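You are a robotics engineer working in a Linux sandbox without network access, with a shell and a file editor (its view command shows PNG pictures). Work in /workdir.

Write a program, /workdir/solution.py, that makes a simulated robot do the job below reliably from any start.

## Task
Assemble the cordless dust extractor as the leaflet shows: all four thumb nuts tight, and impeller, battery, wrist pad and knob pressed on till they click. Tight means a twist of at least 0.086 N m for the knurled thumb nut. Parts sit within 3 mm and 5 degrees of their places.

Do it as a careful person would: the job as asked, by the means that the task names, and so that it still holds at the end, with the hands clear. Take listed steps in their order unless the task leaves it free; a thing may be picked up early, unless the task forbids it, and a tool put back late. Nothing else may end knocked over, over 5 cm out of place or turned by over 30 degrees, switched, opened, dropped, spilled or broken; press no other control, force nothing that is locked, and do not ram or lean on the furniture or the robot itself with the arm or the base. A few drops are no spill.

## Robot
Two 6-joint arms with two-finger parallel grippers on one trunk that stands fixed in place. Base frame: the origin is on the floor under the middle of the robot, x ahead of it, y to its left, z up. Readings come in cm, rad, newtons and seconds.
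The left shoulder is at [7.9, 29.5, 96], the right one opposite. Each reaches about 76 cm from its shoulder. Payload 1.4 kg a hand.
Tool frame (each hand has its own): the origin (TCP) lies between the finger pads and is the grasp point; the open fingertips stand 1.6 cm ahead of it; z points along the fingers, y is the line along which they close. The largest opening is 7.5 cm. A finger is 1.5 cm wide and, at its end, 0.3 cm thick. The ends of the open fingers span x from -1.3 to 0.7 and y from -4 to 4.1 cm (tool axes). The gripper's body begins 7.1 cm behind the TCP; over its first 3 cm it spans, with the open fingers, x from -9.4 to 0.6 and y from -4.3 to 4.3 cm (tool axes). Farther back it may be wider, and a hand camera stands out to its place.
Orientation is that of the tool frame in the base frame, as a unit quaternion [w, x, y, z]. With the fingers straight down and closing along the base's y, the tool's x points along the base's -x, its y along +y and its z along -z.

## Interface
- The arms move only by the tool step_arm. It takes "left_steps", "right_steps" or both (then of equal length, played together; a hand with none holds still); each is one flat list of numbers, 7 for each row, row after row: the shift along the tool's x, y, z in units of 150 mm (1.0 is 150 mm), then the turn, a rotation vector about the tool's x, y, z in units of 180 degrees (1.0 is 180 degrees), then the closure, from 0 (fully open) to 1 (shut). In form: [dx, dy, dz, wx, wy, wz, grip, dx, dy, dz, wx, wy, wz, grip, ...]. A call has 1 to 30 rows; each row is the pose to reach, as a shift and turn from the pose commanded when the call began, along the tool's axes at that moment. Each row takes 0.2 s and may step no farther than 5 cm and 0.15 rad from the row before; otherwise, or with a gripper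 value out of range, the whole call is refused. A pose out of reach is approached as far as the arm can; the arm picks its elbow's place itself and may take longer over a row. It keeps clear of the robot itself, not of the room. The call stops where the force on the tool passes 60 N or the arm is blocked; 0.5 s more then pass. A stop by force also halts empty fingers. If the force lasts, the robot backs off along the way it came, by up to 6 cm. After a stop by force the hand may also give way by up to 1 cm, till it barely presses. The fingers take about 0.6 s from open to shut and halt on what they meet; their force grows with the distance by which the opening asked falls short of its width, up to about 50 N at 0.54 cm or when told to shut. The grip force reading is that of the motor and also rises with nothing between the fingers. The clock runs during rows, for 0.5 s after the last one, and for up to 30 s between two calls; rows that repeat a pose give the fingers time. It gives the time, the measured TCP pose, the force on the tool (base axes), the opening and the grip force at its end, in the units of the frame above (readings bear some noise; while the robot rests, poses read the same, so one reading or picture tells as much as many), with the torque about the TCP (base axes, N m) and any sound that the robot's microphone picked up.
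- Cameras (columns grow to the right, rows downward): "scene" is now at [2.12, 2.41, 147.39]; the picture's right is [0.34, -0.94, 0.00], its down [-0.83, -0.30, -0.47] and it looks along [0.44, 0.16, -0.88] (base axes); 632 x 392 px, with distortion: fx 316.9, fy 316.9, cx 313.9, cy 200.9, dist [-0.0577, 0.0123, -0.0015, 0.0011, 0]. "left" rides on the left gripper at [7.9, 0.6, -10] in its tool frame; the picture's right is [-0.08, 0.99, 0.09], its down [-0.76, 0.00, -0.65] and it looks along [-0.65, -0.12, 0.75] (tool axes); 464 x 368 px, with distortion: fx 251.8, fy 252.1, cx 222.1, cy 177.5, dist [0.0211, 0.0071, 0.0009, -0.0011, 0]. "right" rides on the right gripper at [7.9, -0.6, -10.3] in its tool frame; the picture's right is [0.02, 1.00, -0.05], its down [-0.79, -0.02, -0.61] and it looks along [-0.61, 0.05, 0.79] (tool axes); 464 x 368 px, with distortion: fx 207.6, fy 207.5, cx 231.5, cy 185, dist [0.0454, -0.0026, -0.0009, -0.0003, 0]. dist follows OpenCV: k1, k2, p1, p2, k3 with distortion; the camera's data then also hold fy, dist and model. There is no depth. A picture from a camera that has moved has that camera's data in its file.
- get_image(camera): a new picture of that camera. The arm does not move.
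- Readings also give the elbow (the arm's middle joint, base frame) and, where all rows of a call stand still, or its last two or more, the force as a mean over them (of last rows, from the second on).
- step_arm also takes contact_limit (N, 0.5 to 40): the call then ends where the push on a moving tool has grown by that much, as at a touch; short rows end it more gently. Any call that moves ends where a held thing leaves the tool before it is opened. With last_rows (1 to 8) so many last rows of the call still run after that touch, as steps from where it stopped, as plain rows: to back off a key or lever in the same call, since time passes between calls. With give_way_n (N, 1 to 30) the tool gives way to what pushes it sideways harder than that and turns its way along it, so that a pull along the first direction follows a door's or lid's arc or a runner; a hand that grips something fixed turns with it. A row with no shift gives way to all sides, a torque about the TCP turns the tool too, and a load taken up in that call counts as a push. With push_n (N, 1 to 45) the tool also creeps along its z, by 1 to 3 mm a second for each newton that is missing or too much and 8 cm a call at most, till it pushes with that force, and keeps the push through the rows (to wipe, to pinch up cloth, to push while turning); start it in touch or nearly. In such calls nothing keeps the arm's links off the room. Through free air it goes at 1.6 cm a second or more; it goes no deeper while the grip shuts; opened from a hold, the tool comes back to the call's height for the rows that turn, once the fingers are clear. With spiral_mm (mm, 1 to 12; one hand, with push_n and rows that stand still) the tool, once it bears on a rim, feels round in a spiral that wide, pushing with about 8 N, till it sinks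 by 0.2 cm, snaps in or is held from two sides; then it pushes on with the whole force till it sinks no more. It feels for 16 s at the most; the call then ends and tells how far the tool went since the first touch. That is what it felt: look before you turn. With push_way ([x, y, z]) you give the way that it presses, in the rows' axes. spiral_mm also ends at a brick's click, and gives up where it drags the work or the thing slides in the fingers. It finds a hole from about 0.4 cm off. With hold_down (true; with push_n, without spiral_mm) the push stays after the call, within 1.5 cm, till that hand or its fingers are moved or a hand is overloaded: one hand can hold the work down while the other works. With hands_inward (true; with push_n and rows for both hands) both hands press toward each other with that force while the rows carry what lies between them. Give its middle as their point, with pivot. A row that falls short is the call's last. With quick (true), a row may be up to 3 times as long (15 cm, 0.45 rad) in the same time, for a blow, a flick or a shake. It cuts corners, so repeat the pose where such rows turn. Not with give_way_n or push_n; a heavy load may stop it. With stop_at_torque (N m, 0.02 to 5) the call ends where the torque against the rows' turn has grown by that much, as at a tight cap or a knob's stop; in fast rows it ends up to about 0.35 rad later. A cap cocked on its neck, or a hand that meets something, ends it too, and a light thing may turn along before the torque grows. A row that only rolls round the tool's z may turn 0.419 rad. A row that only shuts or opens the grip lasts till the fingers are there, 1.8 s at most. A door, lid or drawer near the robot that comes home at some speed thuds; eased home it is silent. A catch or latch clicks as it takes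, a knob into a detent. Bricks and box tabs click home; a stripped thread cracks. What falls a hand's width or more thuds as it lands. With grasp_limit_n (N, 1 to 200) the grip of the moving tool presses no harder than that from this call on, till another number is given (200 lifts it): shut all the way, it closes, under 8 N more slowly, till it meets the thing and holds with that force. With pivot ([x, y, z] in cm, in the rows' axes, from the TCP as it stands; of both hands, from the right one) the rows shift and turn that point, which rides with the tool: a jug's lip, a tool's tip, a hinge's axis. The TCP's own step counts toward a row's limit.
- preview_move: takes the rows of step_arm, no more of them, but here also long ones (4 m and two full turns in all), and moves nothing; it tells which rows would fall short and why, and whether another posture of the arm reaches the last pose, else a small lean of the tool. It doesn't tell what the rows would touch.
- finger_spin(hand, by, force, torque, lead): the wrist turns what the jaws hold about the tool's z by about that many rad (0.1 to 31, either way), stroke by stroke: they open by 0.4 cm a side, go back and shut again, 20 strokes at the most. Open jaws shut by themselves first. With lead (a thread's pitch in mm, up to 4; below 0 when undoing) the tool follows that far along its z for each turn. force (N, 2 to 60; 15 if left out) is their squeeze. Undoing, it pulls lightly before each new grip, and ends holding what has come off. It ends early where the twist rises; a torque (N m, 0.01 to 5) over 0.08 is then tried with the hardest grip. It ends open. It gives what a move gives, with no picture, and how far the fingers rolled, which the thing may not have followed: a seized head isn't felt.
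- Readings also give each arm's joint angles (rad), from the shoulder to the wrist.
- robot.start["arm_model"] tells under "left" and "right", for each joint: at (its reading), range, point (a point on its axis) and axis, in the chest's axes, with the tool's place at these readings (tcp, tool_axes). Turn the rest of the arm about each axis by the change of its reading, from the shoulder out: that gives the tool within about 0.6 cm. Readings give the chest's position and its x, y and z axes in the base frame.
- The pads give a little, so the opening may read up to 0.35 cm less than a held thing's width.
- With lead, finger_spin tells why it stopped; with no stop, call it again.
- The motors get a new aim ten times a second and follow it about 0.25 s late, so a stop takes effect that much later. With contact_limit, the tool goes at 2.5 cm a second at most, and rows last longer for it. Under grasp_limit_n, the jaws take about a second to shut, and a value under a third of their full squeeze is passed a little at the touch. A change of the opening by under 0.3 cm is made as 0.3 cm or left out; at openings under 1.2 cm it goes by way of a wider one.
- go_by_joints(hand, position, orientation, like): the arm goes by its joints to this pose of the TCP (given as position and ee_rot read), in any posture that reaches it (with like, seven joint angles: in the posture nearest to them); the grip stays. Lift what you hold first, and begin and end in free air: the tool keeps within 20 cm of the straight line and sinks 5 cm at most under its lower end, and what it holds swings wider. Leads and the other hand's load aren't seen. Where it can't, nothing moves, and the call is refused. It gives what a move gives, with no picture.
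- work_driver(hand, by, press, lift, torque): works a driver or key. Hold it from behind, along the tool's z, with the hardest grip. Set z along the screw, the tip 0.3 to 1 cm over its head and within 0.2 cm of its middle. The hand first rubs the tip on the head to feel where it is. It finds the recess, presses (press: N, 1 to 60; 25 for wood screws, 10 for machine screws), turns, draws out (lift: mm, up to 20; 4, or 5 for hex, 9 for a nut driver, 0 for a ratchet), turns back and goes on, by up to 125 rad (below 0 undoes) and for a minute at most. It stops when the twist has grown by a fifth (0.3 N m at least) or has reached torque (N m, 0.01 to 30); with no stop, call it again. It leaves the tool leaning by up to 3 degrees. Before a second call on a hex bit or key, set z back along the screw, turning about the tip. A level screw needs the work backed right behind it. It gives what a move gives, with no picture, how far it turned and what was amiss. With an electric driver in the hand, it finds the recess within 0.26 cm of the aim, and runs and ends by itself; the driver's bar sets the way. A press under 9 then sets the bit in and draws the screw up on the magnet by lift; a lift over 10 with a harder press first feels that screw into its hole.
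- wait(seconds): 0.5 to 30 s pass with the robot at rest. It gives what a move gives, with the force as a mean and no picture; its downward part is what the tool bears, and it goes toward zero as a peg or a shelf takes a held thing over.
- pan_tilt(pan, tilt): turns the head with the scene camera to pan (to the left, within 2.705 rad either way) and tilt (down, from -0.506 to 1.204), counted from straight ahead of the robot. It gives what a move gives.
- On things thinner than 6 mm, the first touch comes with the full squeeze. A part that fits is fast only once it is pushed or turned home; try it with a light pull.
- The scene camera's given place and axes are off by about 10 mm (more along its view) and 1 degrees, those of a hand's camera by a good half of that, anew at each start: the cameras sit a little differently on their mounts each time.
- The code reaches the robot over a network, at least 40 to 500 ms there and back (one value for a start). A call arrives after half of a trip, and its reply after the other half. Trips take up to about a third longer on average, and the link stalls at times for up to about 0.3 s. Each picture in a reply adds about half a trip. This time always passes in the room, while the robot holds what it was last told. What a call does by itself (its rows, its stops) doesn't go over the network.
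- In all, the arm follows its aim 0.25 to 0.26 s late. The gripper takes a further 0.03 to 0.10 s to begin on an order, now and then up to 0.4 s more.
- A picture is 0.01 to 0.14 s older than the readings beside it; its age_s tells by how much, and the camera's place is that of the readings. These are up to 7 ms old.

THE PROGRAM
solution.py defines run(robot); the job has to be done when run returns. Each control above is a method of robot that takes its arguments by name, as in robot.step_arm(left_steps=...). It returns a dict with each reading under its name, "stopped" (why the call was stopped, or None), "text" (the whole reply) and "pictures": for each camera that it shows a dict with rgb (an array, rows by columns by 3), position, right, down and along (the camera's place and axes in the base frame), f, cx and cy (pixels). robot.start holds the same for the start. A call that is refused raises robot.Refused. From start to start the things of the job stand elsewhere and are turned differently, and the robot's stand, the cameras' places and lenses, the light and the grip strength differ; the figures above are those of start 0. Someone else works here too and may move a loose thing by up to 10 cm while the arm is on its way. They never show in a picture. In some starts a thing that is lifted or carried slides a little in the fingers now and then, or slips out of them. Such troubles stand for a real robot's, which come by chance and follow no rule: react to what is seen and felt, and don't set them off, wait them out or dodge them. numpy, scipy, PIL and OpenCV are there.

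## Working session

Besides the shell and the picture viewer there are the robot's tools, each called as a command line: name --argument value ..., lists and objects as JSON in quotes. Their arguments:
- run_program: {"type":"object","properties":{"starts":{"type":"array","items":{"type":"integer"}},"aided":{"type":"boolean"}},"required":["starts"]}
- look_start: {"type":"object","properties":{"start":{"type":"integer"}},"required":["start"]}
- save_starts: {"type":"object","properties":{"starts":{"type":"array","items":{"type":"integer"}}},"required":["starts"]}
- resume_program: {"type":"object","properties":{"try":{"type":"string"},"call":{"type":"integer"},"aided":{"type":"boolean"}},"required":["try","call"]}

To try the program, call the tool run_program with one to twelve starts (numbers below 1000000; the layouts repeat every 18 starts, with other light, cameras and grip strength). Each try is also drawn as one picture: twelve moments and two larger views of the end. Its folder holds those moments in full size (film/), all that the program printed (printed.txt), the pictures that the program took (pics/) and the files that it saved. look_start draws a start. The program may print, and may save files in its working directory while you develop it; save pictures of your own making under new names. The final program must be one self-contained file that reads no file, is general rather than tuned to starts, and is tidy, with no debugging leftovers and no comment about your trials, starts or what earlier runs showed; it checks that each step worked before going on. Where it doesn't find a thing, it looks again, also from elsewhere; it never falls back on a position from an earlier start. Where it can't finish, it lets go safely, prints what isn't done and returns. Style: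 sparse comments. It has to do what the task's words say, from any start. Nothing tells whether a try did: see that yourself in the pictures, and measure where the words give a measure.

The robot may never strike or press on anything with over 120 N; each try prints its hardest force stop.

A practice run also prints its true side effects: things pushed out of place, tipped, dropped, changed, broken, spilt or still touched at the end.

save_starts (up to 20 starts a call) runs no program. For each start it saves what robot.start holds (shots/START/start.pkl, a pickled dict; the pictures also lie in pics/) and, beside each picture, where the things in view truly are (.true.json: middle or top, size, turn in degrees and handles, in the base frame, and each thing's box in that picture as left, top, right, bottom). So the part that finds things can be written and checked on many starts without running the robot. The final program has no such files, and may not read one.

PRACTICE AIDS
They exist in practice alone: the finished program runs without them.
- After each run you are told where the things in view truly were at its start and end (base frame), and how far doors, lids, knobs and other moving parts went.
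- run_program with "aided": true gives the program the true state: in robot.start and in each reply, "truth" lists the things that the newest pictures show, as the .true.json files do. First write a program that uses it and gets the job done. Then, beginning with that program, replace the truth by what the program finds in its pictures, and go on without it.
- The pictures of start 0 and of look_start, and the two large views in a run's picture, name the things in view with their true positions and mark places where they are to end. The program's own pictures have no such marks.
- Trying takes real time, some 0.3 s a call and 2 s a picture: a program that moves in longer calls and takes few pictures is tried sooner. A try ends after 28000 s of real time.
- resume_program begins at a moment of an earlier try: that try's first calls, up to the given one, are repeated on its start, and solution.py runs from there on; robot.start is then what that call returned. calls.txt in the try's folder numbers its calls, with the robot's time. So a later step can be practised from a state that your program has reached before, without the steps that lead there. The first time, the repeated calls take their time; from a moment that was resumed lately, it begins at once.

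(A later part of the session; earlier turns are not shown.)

```bash
cd /workdir && cat src/g_eyes.py src/h_hands.py
```

```text
# ---------------------------------------------------------------- finding things

TABLE_HEIGHT = 74.5
ATTITUDES = [(np.pi, 0), *lattice((33 * DEG, 90 * DEG, 2), (0, 345 * DEG, 24))]


def flat(T):
    return pose(rot_z(yaw_of(T)), T[:3, 3])


def slide_to(T, z, eye):
    """T moved along the line of sight to the height z."""
    ray = T[:3, 3] - eye
    return shift(*ray * (z - T[2, 3]) / ray[2]) @ T


def find_board(view):
    """The best fit of the board to the bluish patches of a picture."""
    grid = lattice((5, 105, 201), (-75, 75, 301), (TABLE_HEIGHT, TABLE_HEIGHT, 1)).reshape(201, 301, 3)
    colour = cv2.blur(view.sample(view.project(grid)), (3, 3))
    blue = (colour[..., 2] - colour[..., 0]) / (colour.sum(2) + 60)
    guesses = []
    for share in (88, 90, 92):
        mask = cv2.morphologyEx(np.uint8(blue > np.percentile(blue, share)), cv2.MORPH_OPEN, np.ones((3, 3)))
        _, labels, stats, _ = cv2.connectedComponentsWithStats(mask)
        middle, (a, b), angle = cv2.minAreaRect(np.float32(grid[labels == 1 + stats[1:, 4].argmax()][:, :2]))
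        yaw = wrap((angle + 90 * (a > b)) * DEG, np.pi)
        guesses += [pose(rot_z(yaw + k * 1.5 * DEG), (*middle, TABLE_HEIGHT + z)) for k in range(-2, 3) for z in (-2, 0, 2)]
    return search(view, BOARD.shape, guesses, spread(2, 1, 0.5, 3), radius=40, tries=5)


def tipped(kind, tilt, yaw):
    """The pose of a small part that rests at the origin with its top tipped toward yaw."""
    radius, half = kind.size[0], kind.size[2] / 2
    height = max(half * abs(np.cos(tilt)) + 0.55 * radius * np.sin(tilt), radius * np.sin(tilt))
    return shift(z=height) @ spin(yaw) @ pose(rot([0, tilt, 0])) @ shift(z=-half)


def foot_of(kind, T):
    """The level pose, on the ground, under a part."""
    return flat(T @ inv(tipped(kind, tilt_of(T), 0) @ spin(np.arctan2(T[2, 1], -T[2, 0]))) if kind.small else T)


def resting(kind, T, eye, board, margin):
    """The poses in which a thing seen at T can rest: on the board, on the table, or across the board's edge."""
    table, step, foot = board[2, 3], BOARD.size[2], foot_of(kind, T)
    poses = []
    for z in (step, 0, step / 2)[:2 if kind.small else 3]:
        here = slide_to(foot, table + z, eye)
        local = apply(inv(board), here[:3, 3])[:2]
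        beyond = abs(local) - BOARD.size[:2]
        side = beyond.argmax()
        out, beyond = board[:3, side] * np.sign(local[side]), beyond[side]
        half = abs(out @ here[:3, :2]) @ np.subtract(kind.size[:2], kind.size[3]) + kind.size[3] - 0.3 * kind.small
        if z == step and beyond < margin or z == 0 and beyond > half - margin:
            poses.append(here @ inv(foot) @ T if kind.small else here)
        elif z == step / 2 and -margin < beyond < half + margin:
            tilt = step / (beyond + half)
            poses.append(nudge(slide_to(here, table + half * tilt, eye), np.r_[0, 0, 0, tilt * np.cross(UP, out)]))
    return poses or resting(kind, T, eye, board, margin + 0.1)


def specks(view, board, dark):
    """Points where something of a small part's size stands out as dark, or else as warm in colour."""
    grid = apply(board, lattice((-30, 17, 189), (-55, 55, 441), (1.2, 1.2, 1))).reshape(189, 441, 3)
    pixels = view.project(grid)
    colour = np.log(np.maximum(view.sample(pixels), 0) + 15)
    level = cv2.GaussianBlur(-0.5 * colour.mean(2) if dark else colour[..., 0] - colour[..., 2], (0, 0), 0.8)
    for operation, size in ((cv2.MORPH_CLOSE, 7), (cv2.MORPH_TOPHAT, 15), (cv2.MORPH_OPEN, 5 if dark else 3)):
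        level = cv2.morphologyEx(level, operation, cv2.getStructuringElement(cv2.MORPH_ELLIPSE, (size, size)))
    level = cv2.GaussianBlur(level, (0, 0), 1.5)
    peaks = (level == cv2.dilate(level, np.ones((7, 7)))) & (level > 0.15) & view.inside(pixels, 10)
    return grid[peaks][np.argsort(-level[peaks])]


class Eyes(Room):
    def in_the_way(self, view, near, *skip):
        return [view.fingers] + [t.body for t in self.things if t not in skip and norm(t.T[:3, 3] - near) < 20]

    def vacant(self, point, *skip):
        """Whether a part that is not yet known could lie at this point."""
        x, y, _ = apply(inv(self.board.T), point)
        taken = [(t.T, t.kind.size) for t in self.things if t not in skip]
        return -32 < x < 16.5 and abs(y) < 55 and not (taken and box_distances(packed(taken), point[None] + UP).min() < 0.3)

    def find_large(self, view, kind, places, *skip):
        """The best fit of a large part within some 7 cm of any of the places, or None."""
        period = 2 * np.pi / (7 if kind is IMPELLER else kind.fold)
        eye, found, fits, tried = view.T[:3, 3], [], [], []
        for place, yaw in itertools.product(places, np.linspace(0, period, round(period / 0.2), endpoint=False)):
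            if view.inside(view.project(place), -30):
                scale = view.focal[0] / norm(place - eye)
                found += match(view, kind.shape, pose(rot_z(yaw), place), [view.fingers], 7.5 * scale, 1.2 if scale < 6 else 2, 2)
        for _, T in sorted(found, key=lambda m: -m[0]):
            at = slide_to(T, self.level, eye)[:3, 3]
            if len(tried) < 10 and sum(norm(at - p) < 3 for p in tried) < 3 and self.vacant(at, *skip) and view.inside(view.project(at)):
                tried.append(at)
                fits += [Fit(view, kind.shape, rest, spread(1, 0.1, 0.5, 6), self.in_the_way(view, at, *skip), (5, 3, 2, 2))
                         for rest in resting(kind, T, eye, self.board.T, 0.8)]
        fit = max(fits, key=merit, default=None)
        say("  large", view.n, kind.name, fit and (round(fit.share, 2), int(fit.count), show(fit.T))); dev_fit(view, kind, fit)  #dev
        return fit if fit and fit.share > 0.6 and fit.count > 30 else None

    def shows(self, view, point):
        eye = view.T[:3, 3]
        reach = first_hit(eye, unit(point + ring(0.7, 0, n=4) - eye), self.in_the_way(view, point))[0]
        behind_shelf = slide_to(shift(*point), SHELF[2] + 78.5, eye)[0, 3] < SHELF[0] - 1.5
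        return view.inside(view.project(point), 12) and reach.min() > norm(point - eye) - 1.5 and not behind_shelf

    def vote(self, kind, point, views, attitudes):
        """The likeliest of a small part's attitudes (tilt, yaw) near a point: its score, outline share and pose."""
        votes = []
        for attitude in attitudes:
            T, scores, fits = shift(*point - 0.6 * UP) @ tipped(kind, *attitude), [], []
            for view in views:
                radius = 1.2 * view.focal[0] / ((point - view.T[:3, 3]) @ view.T[:3, 2])
                for score, at in match(view, kind.shape, T, [view.fingers], radius, 1.0, 1):
                    at = resting(kind, at, view.T[:3, 3], self.board.T, 0.1)[0]
                    scores.append(score)
                    fits.append(Fit(view, kind.shape, at, spread(1, 0.03, 0.3, 3), [view.fingers], (2, 2)))
            if fits:
                share = np.mean([fit.share for fit in fits])
                votes.append((np.mean(scores) * share ** 2, share, max(fits, key=merit).T))
        return max(votes, key=lambda vote: vote[0], default=(0, 0, None))

    def find_small(self, views, kinds):
        """Small parts of these kinds that the views show and that are not yet known, the surest first."""
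        found, tried = [], []
        for view, dark in itertools.product(views[::-1], {kind is KNOB for kind in kinds}):
            for point in specks(view, self.board.T, dark):
                if (norm(point - view.T[:3, 3]) > 36 or not self.vacant(point) or not self.shows(view, point)
                        or any(norm(point - at) < 1.2 and dark == was for at, was in tried)):
                    continue
                tried.append((point, dark))
                near = sorted((v for v in views if self.shows(v, point) and norm(point - v.T[:3, 3]) < 36),
                              key=lambda v: norm(point - v.T[:3, 3]))[:3]
                votes = [(*self.vote(kind, point, near, [(0, 0)]), kind) for kind in kinds if (kind is KNOB) == dark]
                first = [(v[3].name[-3:], round(float(v[0]), 2), round(float(v[1]), 2)) for v in votes]  #dev
                if 0.3 < max(vote[1] for vote in votes) < 0.85:
                    votes += [(*self.vote(vote[3], point, near, ATTITUDES), vote[3]) for vote in votes]
                score, share, T, kind = max(votes, key=lambda vote: vote[0] * (1.15 if vote[2] is not None and vote[2][2, 2] > 0.99 else 1))
                say("  small", kind.name, score, share, T is not None and show(T), len(near), first); DEV.setdefault("cand", []).append((score, share, T, kind, point, near, first))  #dev
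                if score > 0.13 and share > 0.65:
                    found.append((score, Thing(kind, T)))
        return [thing for _, thing in sorted(found, key=lambda pair: -pair[0])]

    def overview(self, pan=0.0):
        """A picture from the head, its camera set right by the board."""
        self.robot.pan_tilt(pan=pan, tilt=1.1)
        reply = self.robot.get_image(camera="scene")
        view = View(reply["pictures"]["scene"])
        fit = find_board(view)
        if not fit or fit.share < 0.45:
            raise Trouble("the board is not in sight")
        if self.board is None:
            upright = nudge(view.T, np.r_[0, 0, 0, np.cross(fit.T[:3, 2], UP)]) @ inv(view.T)
            self.board = Thing(BOARD, flat(upright @ fit.T))
        view.T = self.board.T @ inv(fit.T) @ view.T
        dev_view(None, view, reply)  #dev
        return view

    def look(self, arm):
        view = arm.look()
        if arm.held:
            arm.held.T = view.tool @ arm.held.grip
        return view

    def peer(self, arm, point, distance, slants, opening=None):
        """A picture of a point from the first slant (yaw, pitch, lean in degrees) that can be had, or None."""
        boxes, out = self.obstacles(arm), point - shoulder(arm.side)
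        for yaw, pitch, lean in np.array(slants) * DEG:
            T = pose(rot_z(np.arctan2(out[1], out[0]) + yaw) @ rot([0, -pitch, 0]) @ rot([lean, 0, 0]) @ FINGERS_DOWN)
            T = shift(*point - apply(T @ arm.cal.mount, [0, -0.15 * distance, distance])) @ T
            T = shift(z=max(0, self.level + 12 - T[2, 3])) @ T
            q, sight = arm.cal.joints(T, 0.06), np.linspace(point, (T @ arm.cal.mount)[:3, 3], 10)[3:]
            if q is not None and self.clearance(arm, q, 7.5, boxes) > 2 and box_distances(boxes, sight).min() > 0.5:
                with contextlib.suppress(Trouble):
                    self.travel(arm, T, opening)
                    return self.look(arm)
        return None

    def learn_chassis(self, arm, view):
        known, rough = self.chassis.T, len(arm.cal.sightings) < 3
        guesses = [known @ shift(z=z) @ spin(a * DEG) for z, a in lattice((-3, 3, 5), (-5, 5, 3))] if rough else [known]
        arm.place(view)
        fit = search(view, CHASSIS.shape, guesses, spread(2, 2, 4, 5), [view.fingers], 65 if rough else 25, 5, (9, 6, 4, 3, 2))
        say("cal", view.n, fit and (round(float(fit.share), 2), int(fit.count), showgap(gap(fit.T, known)))); dev_fit(view, CHASSIS, fit)  #dev
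        if not fit or fit.share < 0.7:
            return False
        arm.cal.add(view.q, view, fit, known)
        arm.cal.solve()
        return True

    def calibrate(self, arm):
        """Looks at the chassis from several sides to learn how the arm and its camera truly stand."""
        views, missed = [], []
        DEV["tag"] = "cal"  #dev
        for yaw, pitch, lean, opening in ((0, 0, 0, 7.5), (-35, 10, 0, 3), (-80, 15, 20, 2), (0, 25, 0, 1.6),
                                          (80, 15, -20, 2.5), (35, 10, 0, 3.5), (0, -15, 0, 5)):
            slants = [(yaw, pitch, lean), (yaw * 0.8, pitch + 10, lean * 1.3), (yaw * 0.7, pitch + 20, lean * 1.3), (yaw, pitch - 15, 0)]
            view = self.peer(arm, apply(self.chassis.T, [0, 0, DECK]), 25, slants, opening)
            if view:
                views.append(view)
                arm.learn_fingers(view)
                arm.cal.solve()
                if not self.learn_chassis(arm, view):
                    missed.append(view)
        for view in missed:
            self.learn_chassis(arm, view)
        say(arm.cal.x[:3], arm.cal.x[3:18] * 1e3, arm.cal.x[18:21], arm.cal.x[21:] * 1e3)  #dev
        if len(arm.cal.sightings) < 3:
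            raise Trouble(f"the {arm.hand} hand cannot see the chassis")
        return [arm.place(view) for view in views]


# ---------------------------------------------------------------- picking up and putting in place

def turn_info(info, R):
    both = np.kron(np.eye(2), R)
    return both @ info @ both.T


class Hands(Room):
    def in_the_way(self, view, *skip):
        return [view.fingers] + [t.body for t in self.things if t not in skip and norm(t.T[:3, 3] - view.tool[:3, 3]) < 25]

    def move_chassis(self, T):
        self.chassis.T = T
        for thing in self.things:
            if thing.seat is not None:
                thing.T = T @ thing.seat

    def look(self, arm):
        view = arm.look()
        if arm.held:
            arm.held.T = view.tool @ arm.held.grip
        return view

    def sight_chassis(self, view):
        T = self.chassis.T
        flat = pose(rot_z(yaw_of(T)), (*T[:2, 3], self.level))
        others, prior = self.in_the_way(view, self.chassis), spread(1, 0.1, 0.25, 3) * 4
        fit = Fit(view, CHASSIS.shape, T, prior, others, (6, 4, 2, 2), flat)
        if fit.share < 0.75:
            fit = max(fit, search(view, CHASSIS.shape, [flat], prior, others) or fit, key=lambda f: f.share)
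        say("  chassis", view.n, fit.share, fit.count, showgap(gap(fit.T, flat))); dev_fit(view, CHASSIS, fit)  #dev
        if fit.share < 0.5 or fit.count < 25:
            raise Trouble("the chassis is not where it was")
        self.move_chassis(fit.T)

    def sight_loose(self, view, thing):
        kind, T = thing.kind, thing.T
        small = kind.size[0] < 2
        prior = spread(1, 0.03, 0.1, 1) if small else spread(1, 0.1, 2, 5)
        fit = search(view, kind.shape, [T], prior, self.in_the_way(view, thing), 15, 2, (5, 3, 2))
        say("  loose", view.n, kind.name, fit and (round(fit.share, 2), int(fit.count), showgap(gap(fit.T, T)))); dev_fit(view, kind, fit)  #dev
        if not fit or fit.share < 0.5:
            raise Trouble(f"the {kind.name} is not where it was")
        thing.T = fit.T

    def sight_held(self, view, thing):
        """Finds how the thing sits in the fingers."""
        kind, T = thing.kind, view.tool @ thing.grip
        small = kind.size[0] < 2
        prior = spread(0.5, 0.01, 0.2, 0.1) if small else spread(0.5, 0.05, 0.7, 2)
        fit = Fit(view, kind.shape, T, prior, [view.fingers], (6, 4, 2, 2))
        say("  held", view.n, kind.name, fit.share, fit.count, showgap(gap(inv(view.tool) @ fit.T, thing.grip))); dev_fit(view, kind, fit)  #dev
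        if fit.share < 0.4:
            raise Trouble(f"the {kind.name} has shifted in the fingers")
        thing.T, thing.grip = fit.T, inv(view.tool) @ fit.T

    def line_up(self, arm, sight, point, tolerance):
        """Hovers so that a dip lands the tool at the pose that sight finds in a picture; gives that pose."""
        for attempt in range(6):
            goal = sight(self.look(arm))
            miss, steps = arm.landing(goal, point)
            height = (apply(arm.tool, point) - apply(goal, point))[2]
            say("  line_up", showgap(miss), "height", height)  #dev
            if not 0.1 < height < 1.3 or norm(miss[:2]) > 0.6 or abs(miss[3:]).max() > 1.5 * DEG:
                q = arm.cal.joints(goal)
                if q is None:
                    raise Trouble("the place is out of reach")
                arm.glide(arm.cal.tool(q - [0, 0.7 / norm((goal[:3, 3] - shoulder(arm.side))[:2]), 0, 0, 0, 0]), pace=1.0)
            elif norm(miss[:2]) < tolerance * (1.2 + 0.3 * attempt):
                break
            arm.trim(goal, point, tolerance)
        return goal

    def hold_options(self, arm, kind, T, opening, rise, skip):
        """For each way of holding that is alike under the thing's symmetry: the least strain and its tool pose."""
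        boxes, options = self.obstacles(arm, skip), {}
        for pitch, (k, (x, y, yaw)) in itertools.product(PITCHES, enumerate(kind.holds)):
            hold, key = grip_pose(np.array([x, y, kind.floor]), yaw, pitch), (pitch, k % (len(kind.holds) // kind.fold))
            strain = self.strain(arm, T @ hold, opening, boxes, rise) + (pitch / DEG - 10) ** 2 / 1200
            if strain < options.get(key, (np.inf,))[0]:
                options[key] = strain, hold
        return options

    def plan_carry(self, thing, place, rise):
        """The easiest (strain, arm, hold) to take the thing to a place, or None."""
        kind, plans = thing.kind, []
        for arm in self.arms:
            picks = self.hold_options(arm, kind, thing.T, min(kind.width + 1.4, 7.5), kind.size[2] - kind.floor + 1.5, [thing])
            puts = picks and self.hold_options(arm, kind, place, kind.width + 0.8, rise, [thing])
            plans += [(picks[key][0] + puts[key][0], arm, picks[key][1]) for key in picks if key in puts]
        return min(plans, key=lambda plan: plan[0], default=None)

    def pick(self, arm, thing, hold):
        kind = thing.kind
        rise = kind.size[2] - kind.floor + 1.5
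        say("PICK", kind.name, arm.hand, show(thing.T), "pitch", np.arccos(-hold[2, 2]) / DEG); DEV["tag"] = "pick " + kind.name  #dev
        self.park(self.arms[arm is self.arms[0]])
        self.travel(arm, shift(z=rise) @ thing.T @ hold, min(kind.width + 1.4, 7.5))

        def sight(view):
            self.sight_loose(view, thing)
            return thing.T @ hold

        goal = self.line_up(arm, sight, TIPS, 0.08)
        arm.dip(goal, TIPS, 0 if kind.floor else 3)
        say("  dipped", showgap(gap(arm.tool, goal)))  #dev
        tool = arm.tool
        if not kind.floor:
            eye = (tool @ arm.cal.mount)[:3, 3]
            ray = thing.T[:3, 3] - eye
            thing.T = shift(*ray * (tool[2, 3] - goal[2, 3]) / ray[2]) @ thing.T
        arm.grip(0, kind.squeeze)
        say("  gripped", arm.width, arm.reply[arm.hand + "_grasp_force"], showgap(gap(arm.tool, tool)))  #dev
        if not -0.45 < arm.width - kind.width < 0.3 or arm.width < 0.05:
            raise Trouble(f"the fingers missed the {kind.name}")
        thing.grip = inv(tool) @ thing.T
        thing.grip[1, 3] -= (thing.grip @ hold)[1, 3]
        arm.held = thing
        arm.rise(rise)
        self.sight_held(self.look(arm), thing)

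    def offer(self, arm, seat, entry, rise, tolerance=0.045):
        """Lines the held thing up entry above its seat on the chassis; gives that seat, turned to suit, and the tool's goal."""
        thing, boxes = arm.held, self.obstacles(arm)
        kind = thing.kind
        DEV["tag"] = "put " + kind.name  #dev
        seat = min((seat @ spin(2 * np.pi * k / kind.fold) for k in range(kind.fold)),
                   key=lambda s: self.strain(arm, self.chassis.T @ s @ inv(thing.grip), kind.width + 0.8, boxes, rise))
        self.travel(arm, shift(z=rise) @ self.chassis.T @ seat @ inv(thing.grip))

        def sight(view):
            self.sight_held(view, thing)
            self.sight_chassis(view)
            return self.chassis.T @ shift(z=entry) @ seat @ inv(thing.grip)

        return seat, self.line_up(arm, sight, thing.grip[:3, 3], tolerance)
```

```bash
cd /workdir && cat dev/hooks.py dev/common.py dev/e2.py dev/e3.py dev/e4.py dev/e5.py dev/tools.py dev/sub.py dev/film
```

```text
import pickle, time, os, builtins, traceback
np.set_printoptions(suppress=True, linewidth=220, precision=2)
DEV = dict(n=0, clock=0., truth=None, out=None, log=None, tag='')
USUAL_KEYS = ('clock', 'position', 'ee_rot', 'wrist_force', 'wrist_torque', 'grip_width', 'grasp_force', 'joint angles', 'elbow', 'chest', 'head pan', 'stopped', 'text', 'pictures', 'truth', 'mean', 'allow a turn')
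def say(*a):
    if DEV['out'] is None: DEV['out'] = open('out.txt', 'w')
    builtins.print('%6.1f' % DEV['clock'], *[round(float(x), 2) if isinstance(x, (float, np.floating)) else x for x in a], file=DEV['out'], flush=True)
def keep(kind, **d):
    if DEV['log'] is None: DEV['log'] = open('log.pk', 'wb')
    pickle.dump(dict(kind=kind, clock=DEV['clock'], tag=DEV['tag'], **d), DEV['log']); DEV['log'].flush()
def dev_reply(arm, r):
    DEV['clock'] = r['clock']
    odd = {k: v for k, v in r.items() if not any(u in k for u in USUAL_KEYS)}
    if odd or r['stopped']: say('  !!', arm.hand, r['stopped'], odd)
    keep('reply', hand=arm.hand, aim=arm.aim, motor=arm.motor, q=arm.q, tool=arm.tool, r={k: v for k, v in r.items() if k not in ('truth', 'pictures')})
def dev_view(arm, view, r):
    view.n = DEV['n']; DEV['n'] += 1; DEV['truth'] = view.truth = r.get('truth')
    name = arm.hand if arm else 'scene'
    pic = dict(r['pictures'][name]); pic['rgb'] = cv2.imencode('.png', pic['rgb'])[1]
    keep('view', n=view.n, hand=name, pic=pic, T=view.T, truth=view.truth, **(dict(q=view.q, tool=view.tool, width=view.width, x=arm.cal.x, told=arm.cal.told_mount, creep=gap(view.given, forward(arm.side, arm.motor) @ arm.cal.told_mount)) if arm else {}))
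def truth_of(name, truth=None): return [t for t in (truth or DEV['truth'] or []) if name in t['name']]
def tpose(t): return pose(rot_z(t['yaw'] * DEG), [*t['centre'][:2], t['foot_top_z'][0]])
def show(T): return '(%.2f %.2f %.2f | %.1f %.1f y%.1f)' % (*T[:3, 3], T[0, 2] / DEG, T[1, 2] / DEG, yaw_of(T) / DEG)
def showgap(e): return '[%.1f %.1f %.1f mm | %.1f %.1f %.1f]' % (*e[:3] * 10, *e[3:] / DEG)
def dev_fit(view, kind, fit):
    if fit and hasattr(fit, 'points'): keep('fit', n=view.n, name=kind.name, T=fit.T, points=fit.points, miss=fit.miss, trust=fit.trust)
class Counted:
    def __init__(s, robot, n=0): s.robot, s.n, s.start, s.Refused = robot, n, robot.start, robot.Refused
    def __getattr__(s, k):
        def f(**kw): s.n += 1; return getattr(s.robot, k)(**kw)
        return f
def checkpoint(H, name):
    plain = lambda o, *no: {k: v for k, v in vars(o).items() if k not in no}
    d = dict(n=H.robot.n, views=DEV['n'], board=H.board.T, things=[(t.kind.name, plain(t, 'kind')) for t in H.things], rest={k: v for k, v in vars(H).items() if isinstance(v, (np.ndarray, float, int, str))},
             arms=[(plain(a, 'robot', 'cal', 'held', 'reply'), plain(a.cal), H.things.index(a.held) if a.held else None) for a in H.arms])
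    pickle.dump(d, open(f'cp_{name}.pkl', 'wb')); say('CHECKPOINT', name, 'call', H.robot.n)
def restore(robot, cls, path):
    d = pickle.load(open('/workdir/runs/' + path + '.pkl', 'rb')); H = cls(Counted(robot, d['n'])); DEV['n'] = d['views']; vars(H).update(d['rest'])
    kinds = {k.name: k for k in globals().values() if isinstance(k, Kind)}
    H.things = [Thing(kinds[n], v['T']) for n, v in d['things']]
    for t, (n, v) in zip(H.things, d['things']): vars(t).update(v)
    H.board = Thing(BOARD, d['board']); H.chassis = [t for t in H.things if t.kind is CHASSIS][0]
    for a, (u, c, h) in zip(H.arms, d['arms']): vars(a).update(u); vars(a.cal).update(c); a.held = None if h is None else H.things[h]
    return H
def lean_pose(point, yaw, pitch=0.0, lean=0.0):
    return pose(rot_z(yaw) @ rot([0, -pitch, 0]) @ rot([lean, 0, 0]) @ FINGERS_DOWN, point)
def heading(arm, p):
    d = p - shoulder(arm.side); return np.arctan2(d[1], d[0])
def goto(arm, T, opening=None, pace=4., **kw):
    q = arm.cal.joints(T, 0.05)
    if q is None: say('noik', show(T)); return False
    arm.follow(arm.sweep(arm.q, q, pace), opening, **kw)
    #say('goto', arm.hand, (arm.q - q) * 1e3, showgap(gap(arm.tool, T)))
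    return True
def line(arm, T, opening=None, pace=2., **kw):
    T0 = arm.tool; e = gap(T, T0); n = int(max(norm(e[:3]), norm(e[3:]) * 31) / pace) + 1
    Q = [arm.cal.joints(nudge(T0, e * k / n)) for k in (*range(1, n), n - .4, n - .1, n)]
    why = arm.follow(Q, opening, **kw)
    say('line', arm.hand, (arm.q - Q[-1]) * 1e3, showgap(gap(arm.tool, T)))
    return why
def view_pose(arm, point, yaw, pitch, lean, distance):
    T = lean_pose(point, heading(arm, point) + yaw * DEG, pitch * DEG, lean * DEG)
    C = T @ arm.cal.mount
    return shift(*(point - apply(C, [0, -0.15 * distance, distance]))) @ T
def calibrate(arm, C):
    shape = chassis_shape(); point = apply(C, [0, 0, 1.5]); DEV['tag'] = 'cal'
    for yaw, pitch, lean, d, w in ((0,0,0,27,7.5),(-35,10,0,25,3),(-80,15,20,25,2),(0,25,0,24,1.6),(80,15,-20,25,2.5),(35,10,0,25,3.5)):
        T = view_pose(arm, point, yaw, pitch, lean, d)
        T = shift(z=max(0, C[2, 3] + 12 - T[2, 3])) @ T
        if not goto(arm, T, w): continue
        v = arm.look(); f = arm.learn_fingers(v); arm.cal.solve(); v.T = arm.tool @ arm.cal.mount
        fingers = (v.fingers[0], arm.tool)
        first = len(arm.cal.sightings) < 3
        fit = search(v, shape, [C @ spin(a * DEG) for a in ((-5, 0, 5) if first else (0,))], spread(2, 2, 4, 5), [fingers], 55 if first else 25)
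        say('cal', v.n, f.share, fit.share, fit.count, showgap(gap(fit.T, C)))
        if fit.share > .55: arm.cal.add(arm.q, v, fit, C); arm.cal.solve()
    say(arm.cal.x[:3], arm.cal.x[3:18] * 1e3, arm.cal.x[18:21], arm.cal.x[21:] * 1e3); say(arm.trail * 1e3)
def park(arm): goto(arm, lean_pose([26, 48 * arm.side, 98], 0.5 * arm.side))
def alltruth(robot):
    return robot.start['truth']

NAMES={'chassis':CHASSIS,'damper':DAMPER,'thumb nut':NUT,'knob':KNOB,'fan frame':FRAME,'impeller':IMPELLER,'battery':BATTERY,'wrist pad':PAD,'hood':HOOD,'filter':FILTER,'grille':GRILLE}
def setup(robot, cls):
    robot = Counted(robot); H = cls(robot)
    for a in H.arms: park(a)
    tr = robot.get_image(camera='scene')['truth']
    for t in tr:
        for n, k in NAMES.items():
            if n in t['name']: H.things.append(Thing(k, tpose(t) @ spin(14 * DEG * (k is IMPELLER))))
    H.chassis = [t for t in H.things if t.kind is CHASSIS][0]; C = H.chassis.T
    H.board = Thing(BOARD, pose(rot_z(wrap(yaw_of(C) + np.pi / 2, np.pi)), C[:3, 3] - [0, 0, .9]))
    for a in H.arms[::-1]:
        calibrate(a, C)
        if a.side < 0: park(a)
    return H
def true_rel(name, near=None):
    c = truth_of('chassis'); ts = truth_of(name)
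    if not c or not ts: return None
    C = tpose(c[0]); t = min(ts, key=lambda t: norm(apply(inv(C), t['centre'])[:2] - (0 if near is None else near[:2, 3])))
    return show(inv(C) @ tpose(t)), t['tilt']
def where(H, arm, seat, text):
    v = H.look(arm); th = arm.held
    try: H.sight_held(v, th); H.sight_chassis(v)
    except Trouble as e: say(e)
    e = gap(inv(H.chassis.T) @ th.T, seat); say(text, showgap(e), true_rel(th.kind.name, seat), arm.reply[arm.hand + '_wrist_force'], 'w', arm.width); return e
def put(H, thing, seat, entry, rise, force=4, drop=True):
    t0 = time.time(); plan = H.plan_carry(thing, H.chassis.T @ seat, rise); say('plan', time.time() - t0, plan and plan[0])
    _, arm, hold = plan
    H.pick(arm, thing, hold)
    seat, goal = H.offer(arm, seat, entry, rise); P = thing.grip[:3, 3]
    arm.dip(goal, P, 2); where(H, arm, seat, 'DIP')
    arm.follow(arm.line(shift(z=-min(entry, 1.)) @ goal, .3), extra=arm.bearing(-2 * UP, P)); e = where(H, arm, seat, 'IN')
    if e[2] > entry - .15:
        c = arm.aim
        arm.play([c + arm.bearing(f * np.array([np.cos(a), np.sin(a), 0]), P) for f, a in zip(np.linspace(1, 3, 24), np.arange(24) * np.pi / 3)] + [c]); e = where(H, arm, seat, 'WIGGLE')
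    if e[2] < entry - .15 and entry > 1:
        arm.follow(arm.line(H.chassis.T @ seat @ inv(thing.grip), .5), extra=arm.bearing(-2 * UP, P)); where(H, arm, seat, 'DOWN')
    c = arm.aim
    for f in range(8, force + 1, 8):
        arm.play([c + arm.bearing(-f * UP, P)] * 3); where(H, arm, seat, 'PRESS%d' % f)
    if force > 4: arm.play([c] * 2)
    if drop: letgo(H, arm, seat, rise)
    return arm, seat
def letgo(H, arm, seat, rise):
    thing = arm.held
    arm.grip(thing.kind.width + .8); arm.held = thing.grip = None; thing.seat = seat; thing.T = H.chassis.T @ seat
    arm.rise(rise); H.look(arm); say('END', true_rel(thing.kind.name, seat))
def of(H, kind): return [t for t in H.things if t.kind is kind and t.seat is None]
def run(robot):
    H = setup(robot, Hands); checkpoint(H, 'cal')
    for kind, seat, entry, rise, force in ((BATTERY, shift(*BAY, DECK), 1.1, 2.5, 32), (PAD, shift(*BAY, DECK), 1.4, 3.3, 32), (KNOB, shift(*SHAFT, 1.8), .8, 2.2, 32),
            (HOOD, shift(*FAN, DECK), .5, 6.5, 4), (FILTER, shift(*FAN, 7.2), 2.6, 4, 8), (GRILLE, shift(*FAN, 9.3), .5, 2, 8)):
        try: put(H, of(H, kind)[0], seat, entry, rise, force)
        except Exception as e:
            say(traceback.format_exc())
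            if any(a.held for a in H.arms): return
        checkpoint(H, kind.name.split()[-1])
def about(axis, a): return shift(*axis) @ spin(a) @ shift(*-axis)
def run(robot):
    H = restore(robot, Hands, '013_start11/cp_n7'); arm = [a for a in H.arms if a.held][0]; th = arm.held
    seat = shift(*STUDS[0], 5.4); arm.grip(3.2); arm.held = th.grip = None; th.seat = seat
    arm.rise(2); H.sight_chassis(H.look(arm))
    def at(a): 
        axis = (H.chassis.T @ seat)[:3, 3]
        return grip_pose(axis + [0, 0, .3], heading(arm, axis) + a, 12 * DEG)
    arm.glide(shift(z=2) @ at(1.2)); H.sight_chassis(H.look(arm)); arm.glide(at(1.2))
    def turn(a, b, extra=0, step=.125):
        n = int(abs(a - b) / step) + 1
        Q = [arm.cal.joints(at(a + (b - a) * k / n)) for k in (*range(1, n), n - .4, n - .1, n, n)]
        extra = arm.bearing(-extra * UP, TIPS); arm.follow(Q, extra=extra)
        d = (Q[-1] - Q[-3]) / (.1 * abs(b - a) / n); way = np.sign(d).astype(int); lag = arm.aim - extra - arm.motor - arm.trail[way, range(6)]
        return lag * 1e3, (arm.STIFFNESS * lag) @ d, arm.reply[arm.hand + '_wrist_torque'][2]
    for n, sq in enumerate([10] * 8 + [10, 15, 20, 25, 30, 40, 50, 200]):
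        arm.grip(0, sq)
        if n < 8: say('stroke', n, sq, *turn(1.2, -1.2, 2)); e = -1.2
        else:
            for a in (1.2, .9, .6): say('stroke', n, sq, arm.reply[arm.hand + '_grasp_force'], *turn(a, a - .3, 6, .06))
            e = .3
        arm.grip(3.2); H.sight_chassis(H.look(arm)); say('   ', true_rel('nut', seat), truth_of('chassis')[0]['yaw'])
        say('back', *turn(e, 1.2))
def run(robot):
    H = Eyes(Counted(robot))
    for a in H.arms: a.follow(a.sweep(a.q, a.cal.joints(H.rest(a.side))))
    v = H.overview()
    for k in (CHASSIS, IMPELLER, FRAME, PAD, HOOD, FILTER, GRILLE, BATTERY):
        f = H.find_large(v, k, apply(H.board.T, lattice((-5, 5, 2), (-10, 10, 3), (.9, .9, 1)) if k is CHASSIS else lattice((-15, 11, 3), (-40, 40, 7), (.9, .9, 1))))
        if f: H.things.append(Thing(k, f.T))
    H.chassis = H.things[0]; H.chassis.T = slide_to(flat(H.chassis.T), H.level, v.T[:3, 3])
    for a in H.arms[::-1]:
        H.calibrate(a); DEV['tag'] = 'survey'
        for y in (4, 20, 36):
            v = H.peer(a, apply(H.board.T, [-10, y * a.side, .9]), 24, [(0, -20, 0), (0, -35, 0), (0, 0, 0), (0, 15, 0), (60, -20, 0), (-60, -20, 0), (0, 30, 0)], 1.6)
            say('survey', v and v.n)
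    checkpoint(H, 'cal')
import glob,pickle,json,sys,os,time
for f in sorted(glob.glob('/workdir/src/[a-y]_*.py')): exec(compile(open(f).read(),f,'exec'))
exec(open('/workdir/dev/sheet.py').read())
np.set_printoptions(suppress=True,linewidth=200,precision=3)
def load(p): return pickle.load(open(p,'rb'))
def draw(view,items=(),fits=(),s=3,box=None,others=(),text='',gamma=1.,flip=True):
    H,W=view.rgb.shape[:2]
    x0,y0,x1,y1=box if box is not None else (0,0,W,H)
    M=np.array([[s,0,-s*x0+(s-1)/2],[0,s,-s*y0+(s-1)/2]],float)
    im=cv2.warpAffine(view.rgb[:,:,::-1],M,(int((x1-x0)*s),int((y1-y0)*s)),flags=cv2.INTER_CUBIC)
    im=(255*(np.clip(im,0,255)/255)**gamma).astype(np.uint8)
    def dot(p,c):
        q=(M@np.r_[p,1])*16
        if abs(q).max()<1e6: cv2.circle(im,(int(q[0]),int(q[1])),14,c,-1,cv2.LINE_AA,4)
    for k,(shape,T) in enumerate(items):
        p,n,_=outline(view,shape,T,others)
        for a in view.project(apply(T,p)): dot(a,[(0,255,255),(255,0,255),(255,255,0)][k%3])
    for f in fits:
        if not hasattr(f,'points'): continue
        for a,m,t in zip(view.project(apply(f.T,f.points)),f.miss,f.trust): dot(a,(0,255,0) if abs(m)<.9 and t>.2 else (0,0,255))
    if flip: im=im[::-1,::-1].copy()
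    cv2.putText(im,text,(3,14),0,.5,(0,0,0),3,cv2.LINE_AA);cv2.putText(im,text,(3,14),0,.5,(0,255,255),1,cv2.LINE_AA)
    return im
def around(view,P,r):
    c=view.project(P).round().astype(int); return (c[0]-r,c[1]-r,c[0]+r,c[1]+r)
def rectify(view,T,z,hx,hy,s=40,grid=True,gamma=1.):
    xs=np.arange(-hx,hx,1/s);ys=-np.arange(-hy,hy,1/s)
    X,Y=np.meshgrid(xs,ys);im=view.sample(view.project(apply(T,np.dstack([X,Y,X*0+z]))))
    im=(255*(np.clip(im[:,:,::-1],0,255)/255)**gamma).astype(np.uint8).copy()
    if grid:
        for x in range(-int(hx),int(hx)+1):
            for y in range(-int(hy),int(hy)+1): cv2.circle(im,(int(round((x+hx)*s)),int(round((hy-y)*s))),2 if x%5==0 and y%5==0 else 1,(0,0,255),-1)
    return im
def tpose(t): return pose(rot_z(t['yaw']*DEG),[*t['centre'][:2],t['foot_top_z'][0]])
def true_things(s):
    seen={}
    for f in glob.glob(f'/workdir/shots/{s}/pics/*.true.json'):
        for t in json.load(open(f))['things']: seen[(t['name'],tuple(t['centre']))]=t
    return list(seen.values())
def true_of(s,name): return [t for t in true_things(s) if name in t['name']]
from scipy.spatial import cKDTree
def tune(make,P,free,obs,prior,iters=4,reaches=(3,2),bias=True,verbose=True):
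    """obs: list of [view,T,others]; make(P)->shape"""
    P=dict(P)
    for it in range(iters):
        S=make(P);Sk=[make({**P,k:P[k]+.02}) for k in free];n=len(free)+1
        H=np.zeros((n,n));g=np.zeros(n);ss=[]
        for o in obs:
            v,T,oth=o[:3];f=Fit(v,S,T,prior,oth,reaches,mean=o[3] if len(o)>3 else None)
            if f.count<10: continue
            o[1]=T=f.T;at=v.project(apply(T,f.points));nn=f.normal;W=apply(T,f.points)
            sl=(((v.project(W+1e-3*np.eye(3)[:,None])-at)*nn).sum(2)/1e-3).T;J=np.c_[sl,np.cross(W-T[:3,3],sl)]
            w=f.trust/(1+(f.miss/(.35*reaches[-1]))**2)**2;D=[]
            for s in Sk:
                p2,n2,_=outline(v,s,T,oth);a2=v.project(apply(T,p2))
                d,i=cKDTree(np.c_[a2,n2*12]).query(np.c_[at,nn*12]);D.append(((a2[i]-at)*nn).sum(1));w=w*(d<3.5)*(abs(D[-1])<.8)*((nn*n2[i]).sum(1)>.999)
            D=np.array([x/.02 for x in D]+[np.ones(len(at))]).T
            A=J.T@(J*w[:,None])+prior*.3;B=J.T@(D*w[:,None]);C=D.T@(D*w[:,None])
            H+=C-B.T@np.linalg.solve(A,B);g+=D.T@(w*f.miss)-B.T@np.linalg.solve(A,J.T@(w*f.miss));ss.append((np.median(abs(f.miss)),f.share))
        H+=np.eye(n)*20;H[-1,-1]+=0 if bias else 1e9
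        d=np.linalg.solve(H+np.diag(np.diag(H))*1e-4,g);d[:-1]=np.clip(d[:-1],-.2,.2)
        for k,x in zip(free,d): P[k]+=x
        if verbose: print(it,np.mean(ss,0),'bias',d[-1].round(3),{k:round(float(P[k]),3) for k in free} if it==iters-1 else np.abs(d[:-1]).max().round(3))
    return P
def calset(run):
    L=load(f'/workdir/runs/{run}/log.pkl');out=[]
    for i in range(len(L)):
        if L[i][0] in('cal','finger'):
            h,qc,r=L[i-1][1];side=1 if h=='left' else -1
            out.append(dict(tag=L[i][0],h=h,side=side,qc=qc,q=read_joints(h,side,r),w=r[h+'_grip_width'],pic=L[i][1]['pictures'][h]))
    return out
def oldcal(s,h):
    a=load('/workdir/dev/cals.pkl')[s,h];c=Calibration(a[0],a[1]);c.x=a[2];c.cov=a[3];return c
exec(open('/workdir/dev/hooks.py').read())
def runlog(run):
    run=glob.glob(f'/workdir/runs/{run}')[0];out=[]
    with open(run+'/log.pk','rb') as f:
        while True:
            try: out.append(pickle.load(f))
            except Exception: return out
def mkview(d):
    v=View({**d['pic'],'rgb':cv2.imdecode(d['pic']['rgb'],1)});v.T=d['T'];v.n=d['n'];v.truth=d['truth'];v.tag=d['tag'];v.hand=d['hand'];v.d=d
    if 'tool' in d: v.q,v.tool,v.width=d['q'],d['tool'],d['width'];v.fingers=(finger_shape(round(v.width,2)),v.tool)
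    return v
def views(run,tag=None,ns=None): return [mkview(d) for d in runlog(run) if d['kind']=='view' and (tag is None or d['tag']==tag) and (ns is None or d['n'] in ns)]
def film(run,ns,out='v/a.png',cols=3,r=None,size=480,gamma=.75,at=(0,0,1.4)):
    L=runlog(run);ims=[]
    for n in ns:
        v=[mkview(d) for d in L if d['kind']=='view' and d['n']==n][0]
        F=[type('F',(),d) for d in L if d['kind']=='fit' and d['n']==n]
        if r and hasattr(v,'tool'): ims.append(draw(v,fits=F,s=size/2/r,box=around(v,apply(v.tool,at),r),text=f'{n} {v.tag}',gamma=gamma))
        else: ims.append(draw(v,fits=F,s=size/v.size[0],text=f'{n} {v.tag}',gamma=gamma,flip=hasattr(v,'tool')))
    sheet(ims,cols,'/workdir/'+out)
class Fake:
    Refused=Exception
    def __init__(s,n=0): s.start=load(f'/workdir/shots/{n}/start.pkl')
def say(*a): print(*[round(float(x),2) if isinstance(x,(float,np.floating)) else x for x in a])
def keep(*a,**k): pass

NAMES={'chassis':CHASSIS,'damper':DAMPER,'thumb nut':NUT,'knob':KNOB,'fan frame':FRAME,'impeller':IMPELLER,'battery':BATTERY,'wrist pad':PAD,'hood':HOOD,'filter':FILTER,'grille':GRILLE}
def surveyed(run,cls=None):
    H=restore(Fake(),cls or Eyes,run+'/cp_cal'); V=[v for v in views(run) if v.tag in ('','cal','survey')]; seen={}
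    for v in V:
        if v.hand!='scene': H.arms[v.hand=='right'].place(v)
        for t in v.truth or []:
            if not any(n==t['name'] and norm(np.subtract(c,t['centre']))<1 for n,c in seen): seen[t['name'],tuple(t['centre'])]=t
    W=H.chassis.T@inv(tpose(truth_of('chassis',list(seen.values()))[0]))
    return H,V,[(k,apply(W,t['centre']),t['tilt'],t) for t in seen.values() for n,k in NAMES.items() if n in t['name']]
def sub(p,*pairs):
    import glob
    p=glob.glob('/workdir/'+p+'*')[0];s=open(p).read()
    for a,b in pairs:
        assert a in s,a
        s=s.replace(a,b)
    open(p,'w').write(s)
#!/usr/bin/env python3
import sys
exec(open('/workdir/dev/tools.py').read())
eval(f"film('{sys.argv[1]}',{','.join(sys.argv[2:])})")
```

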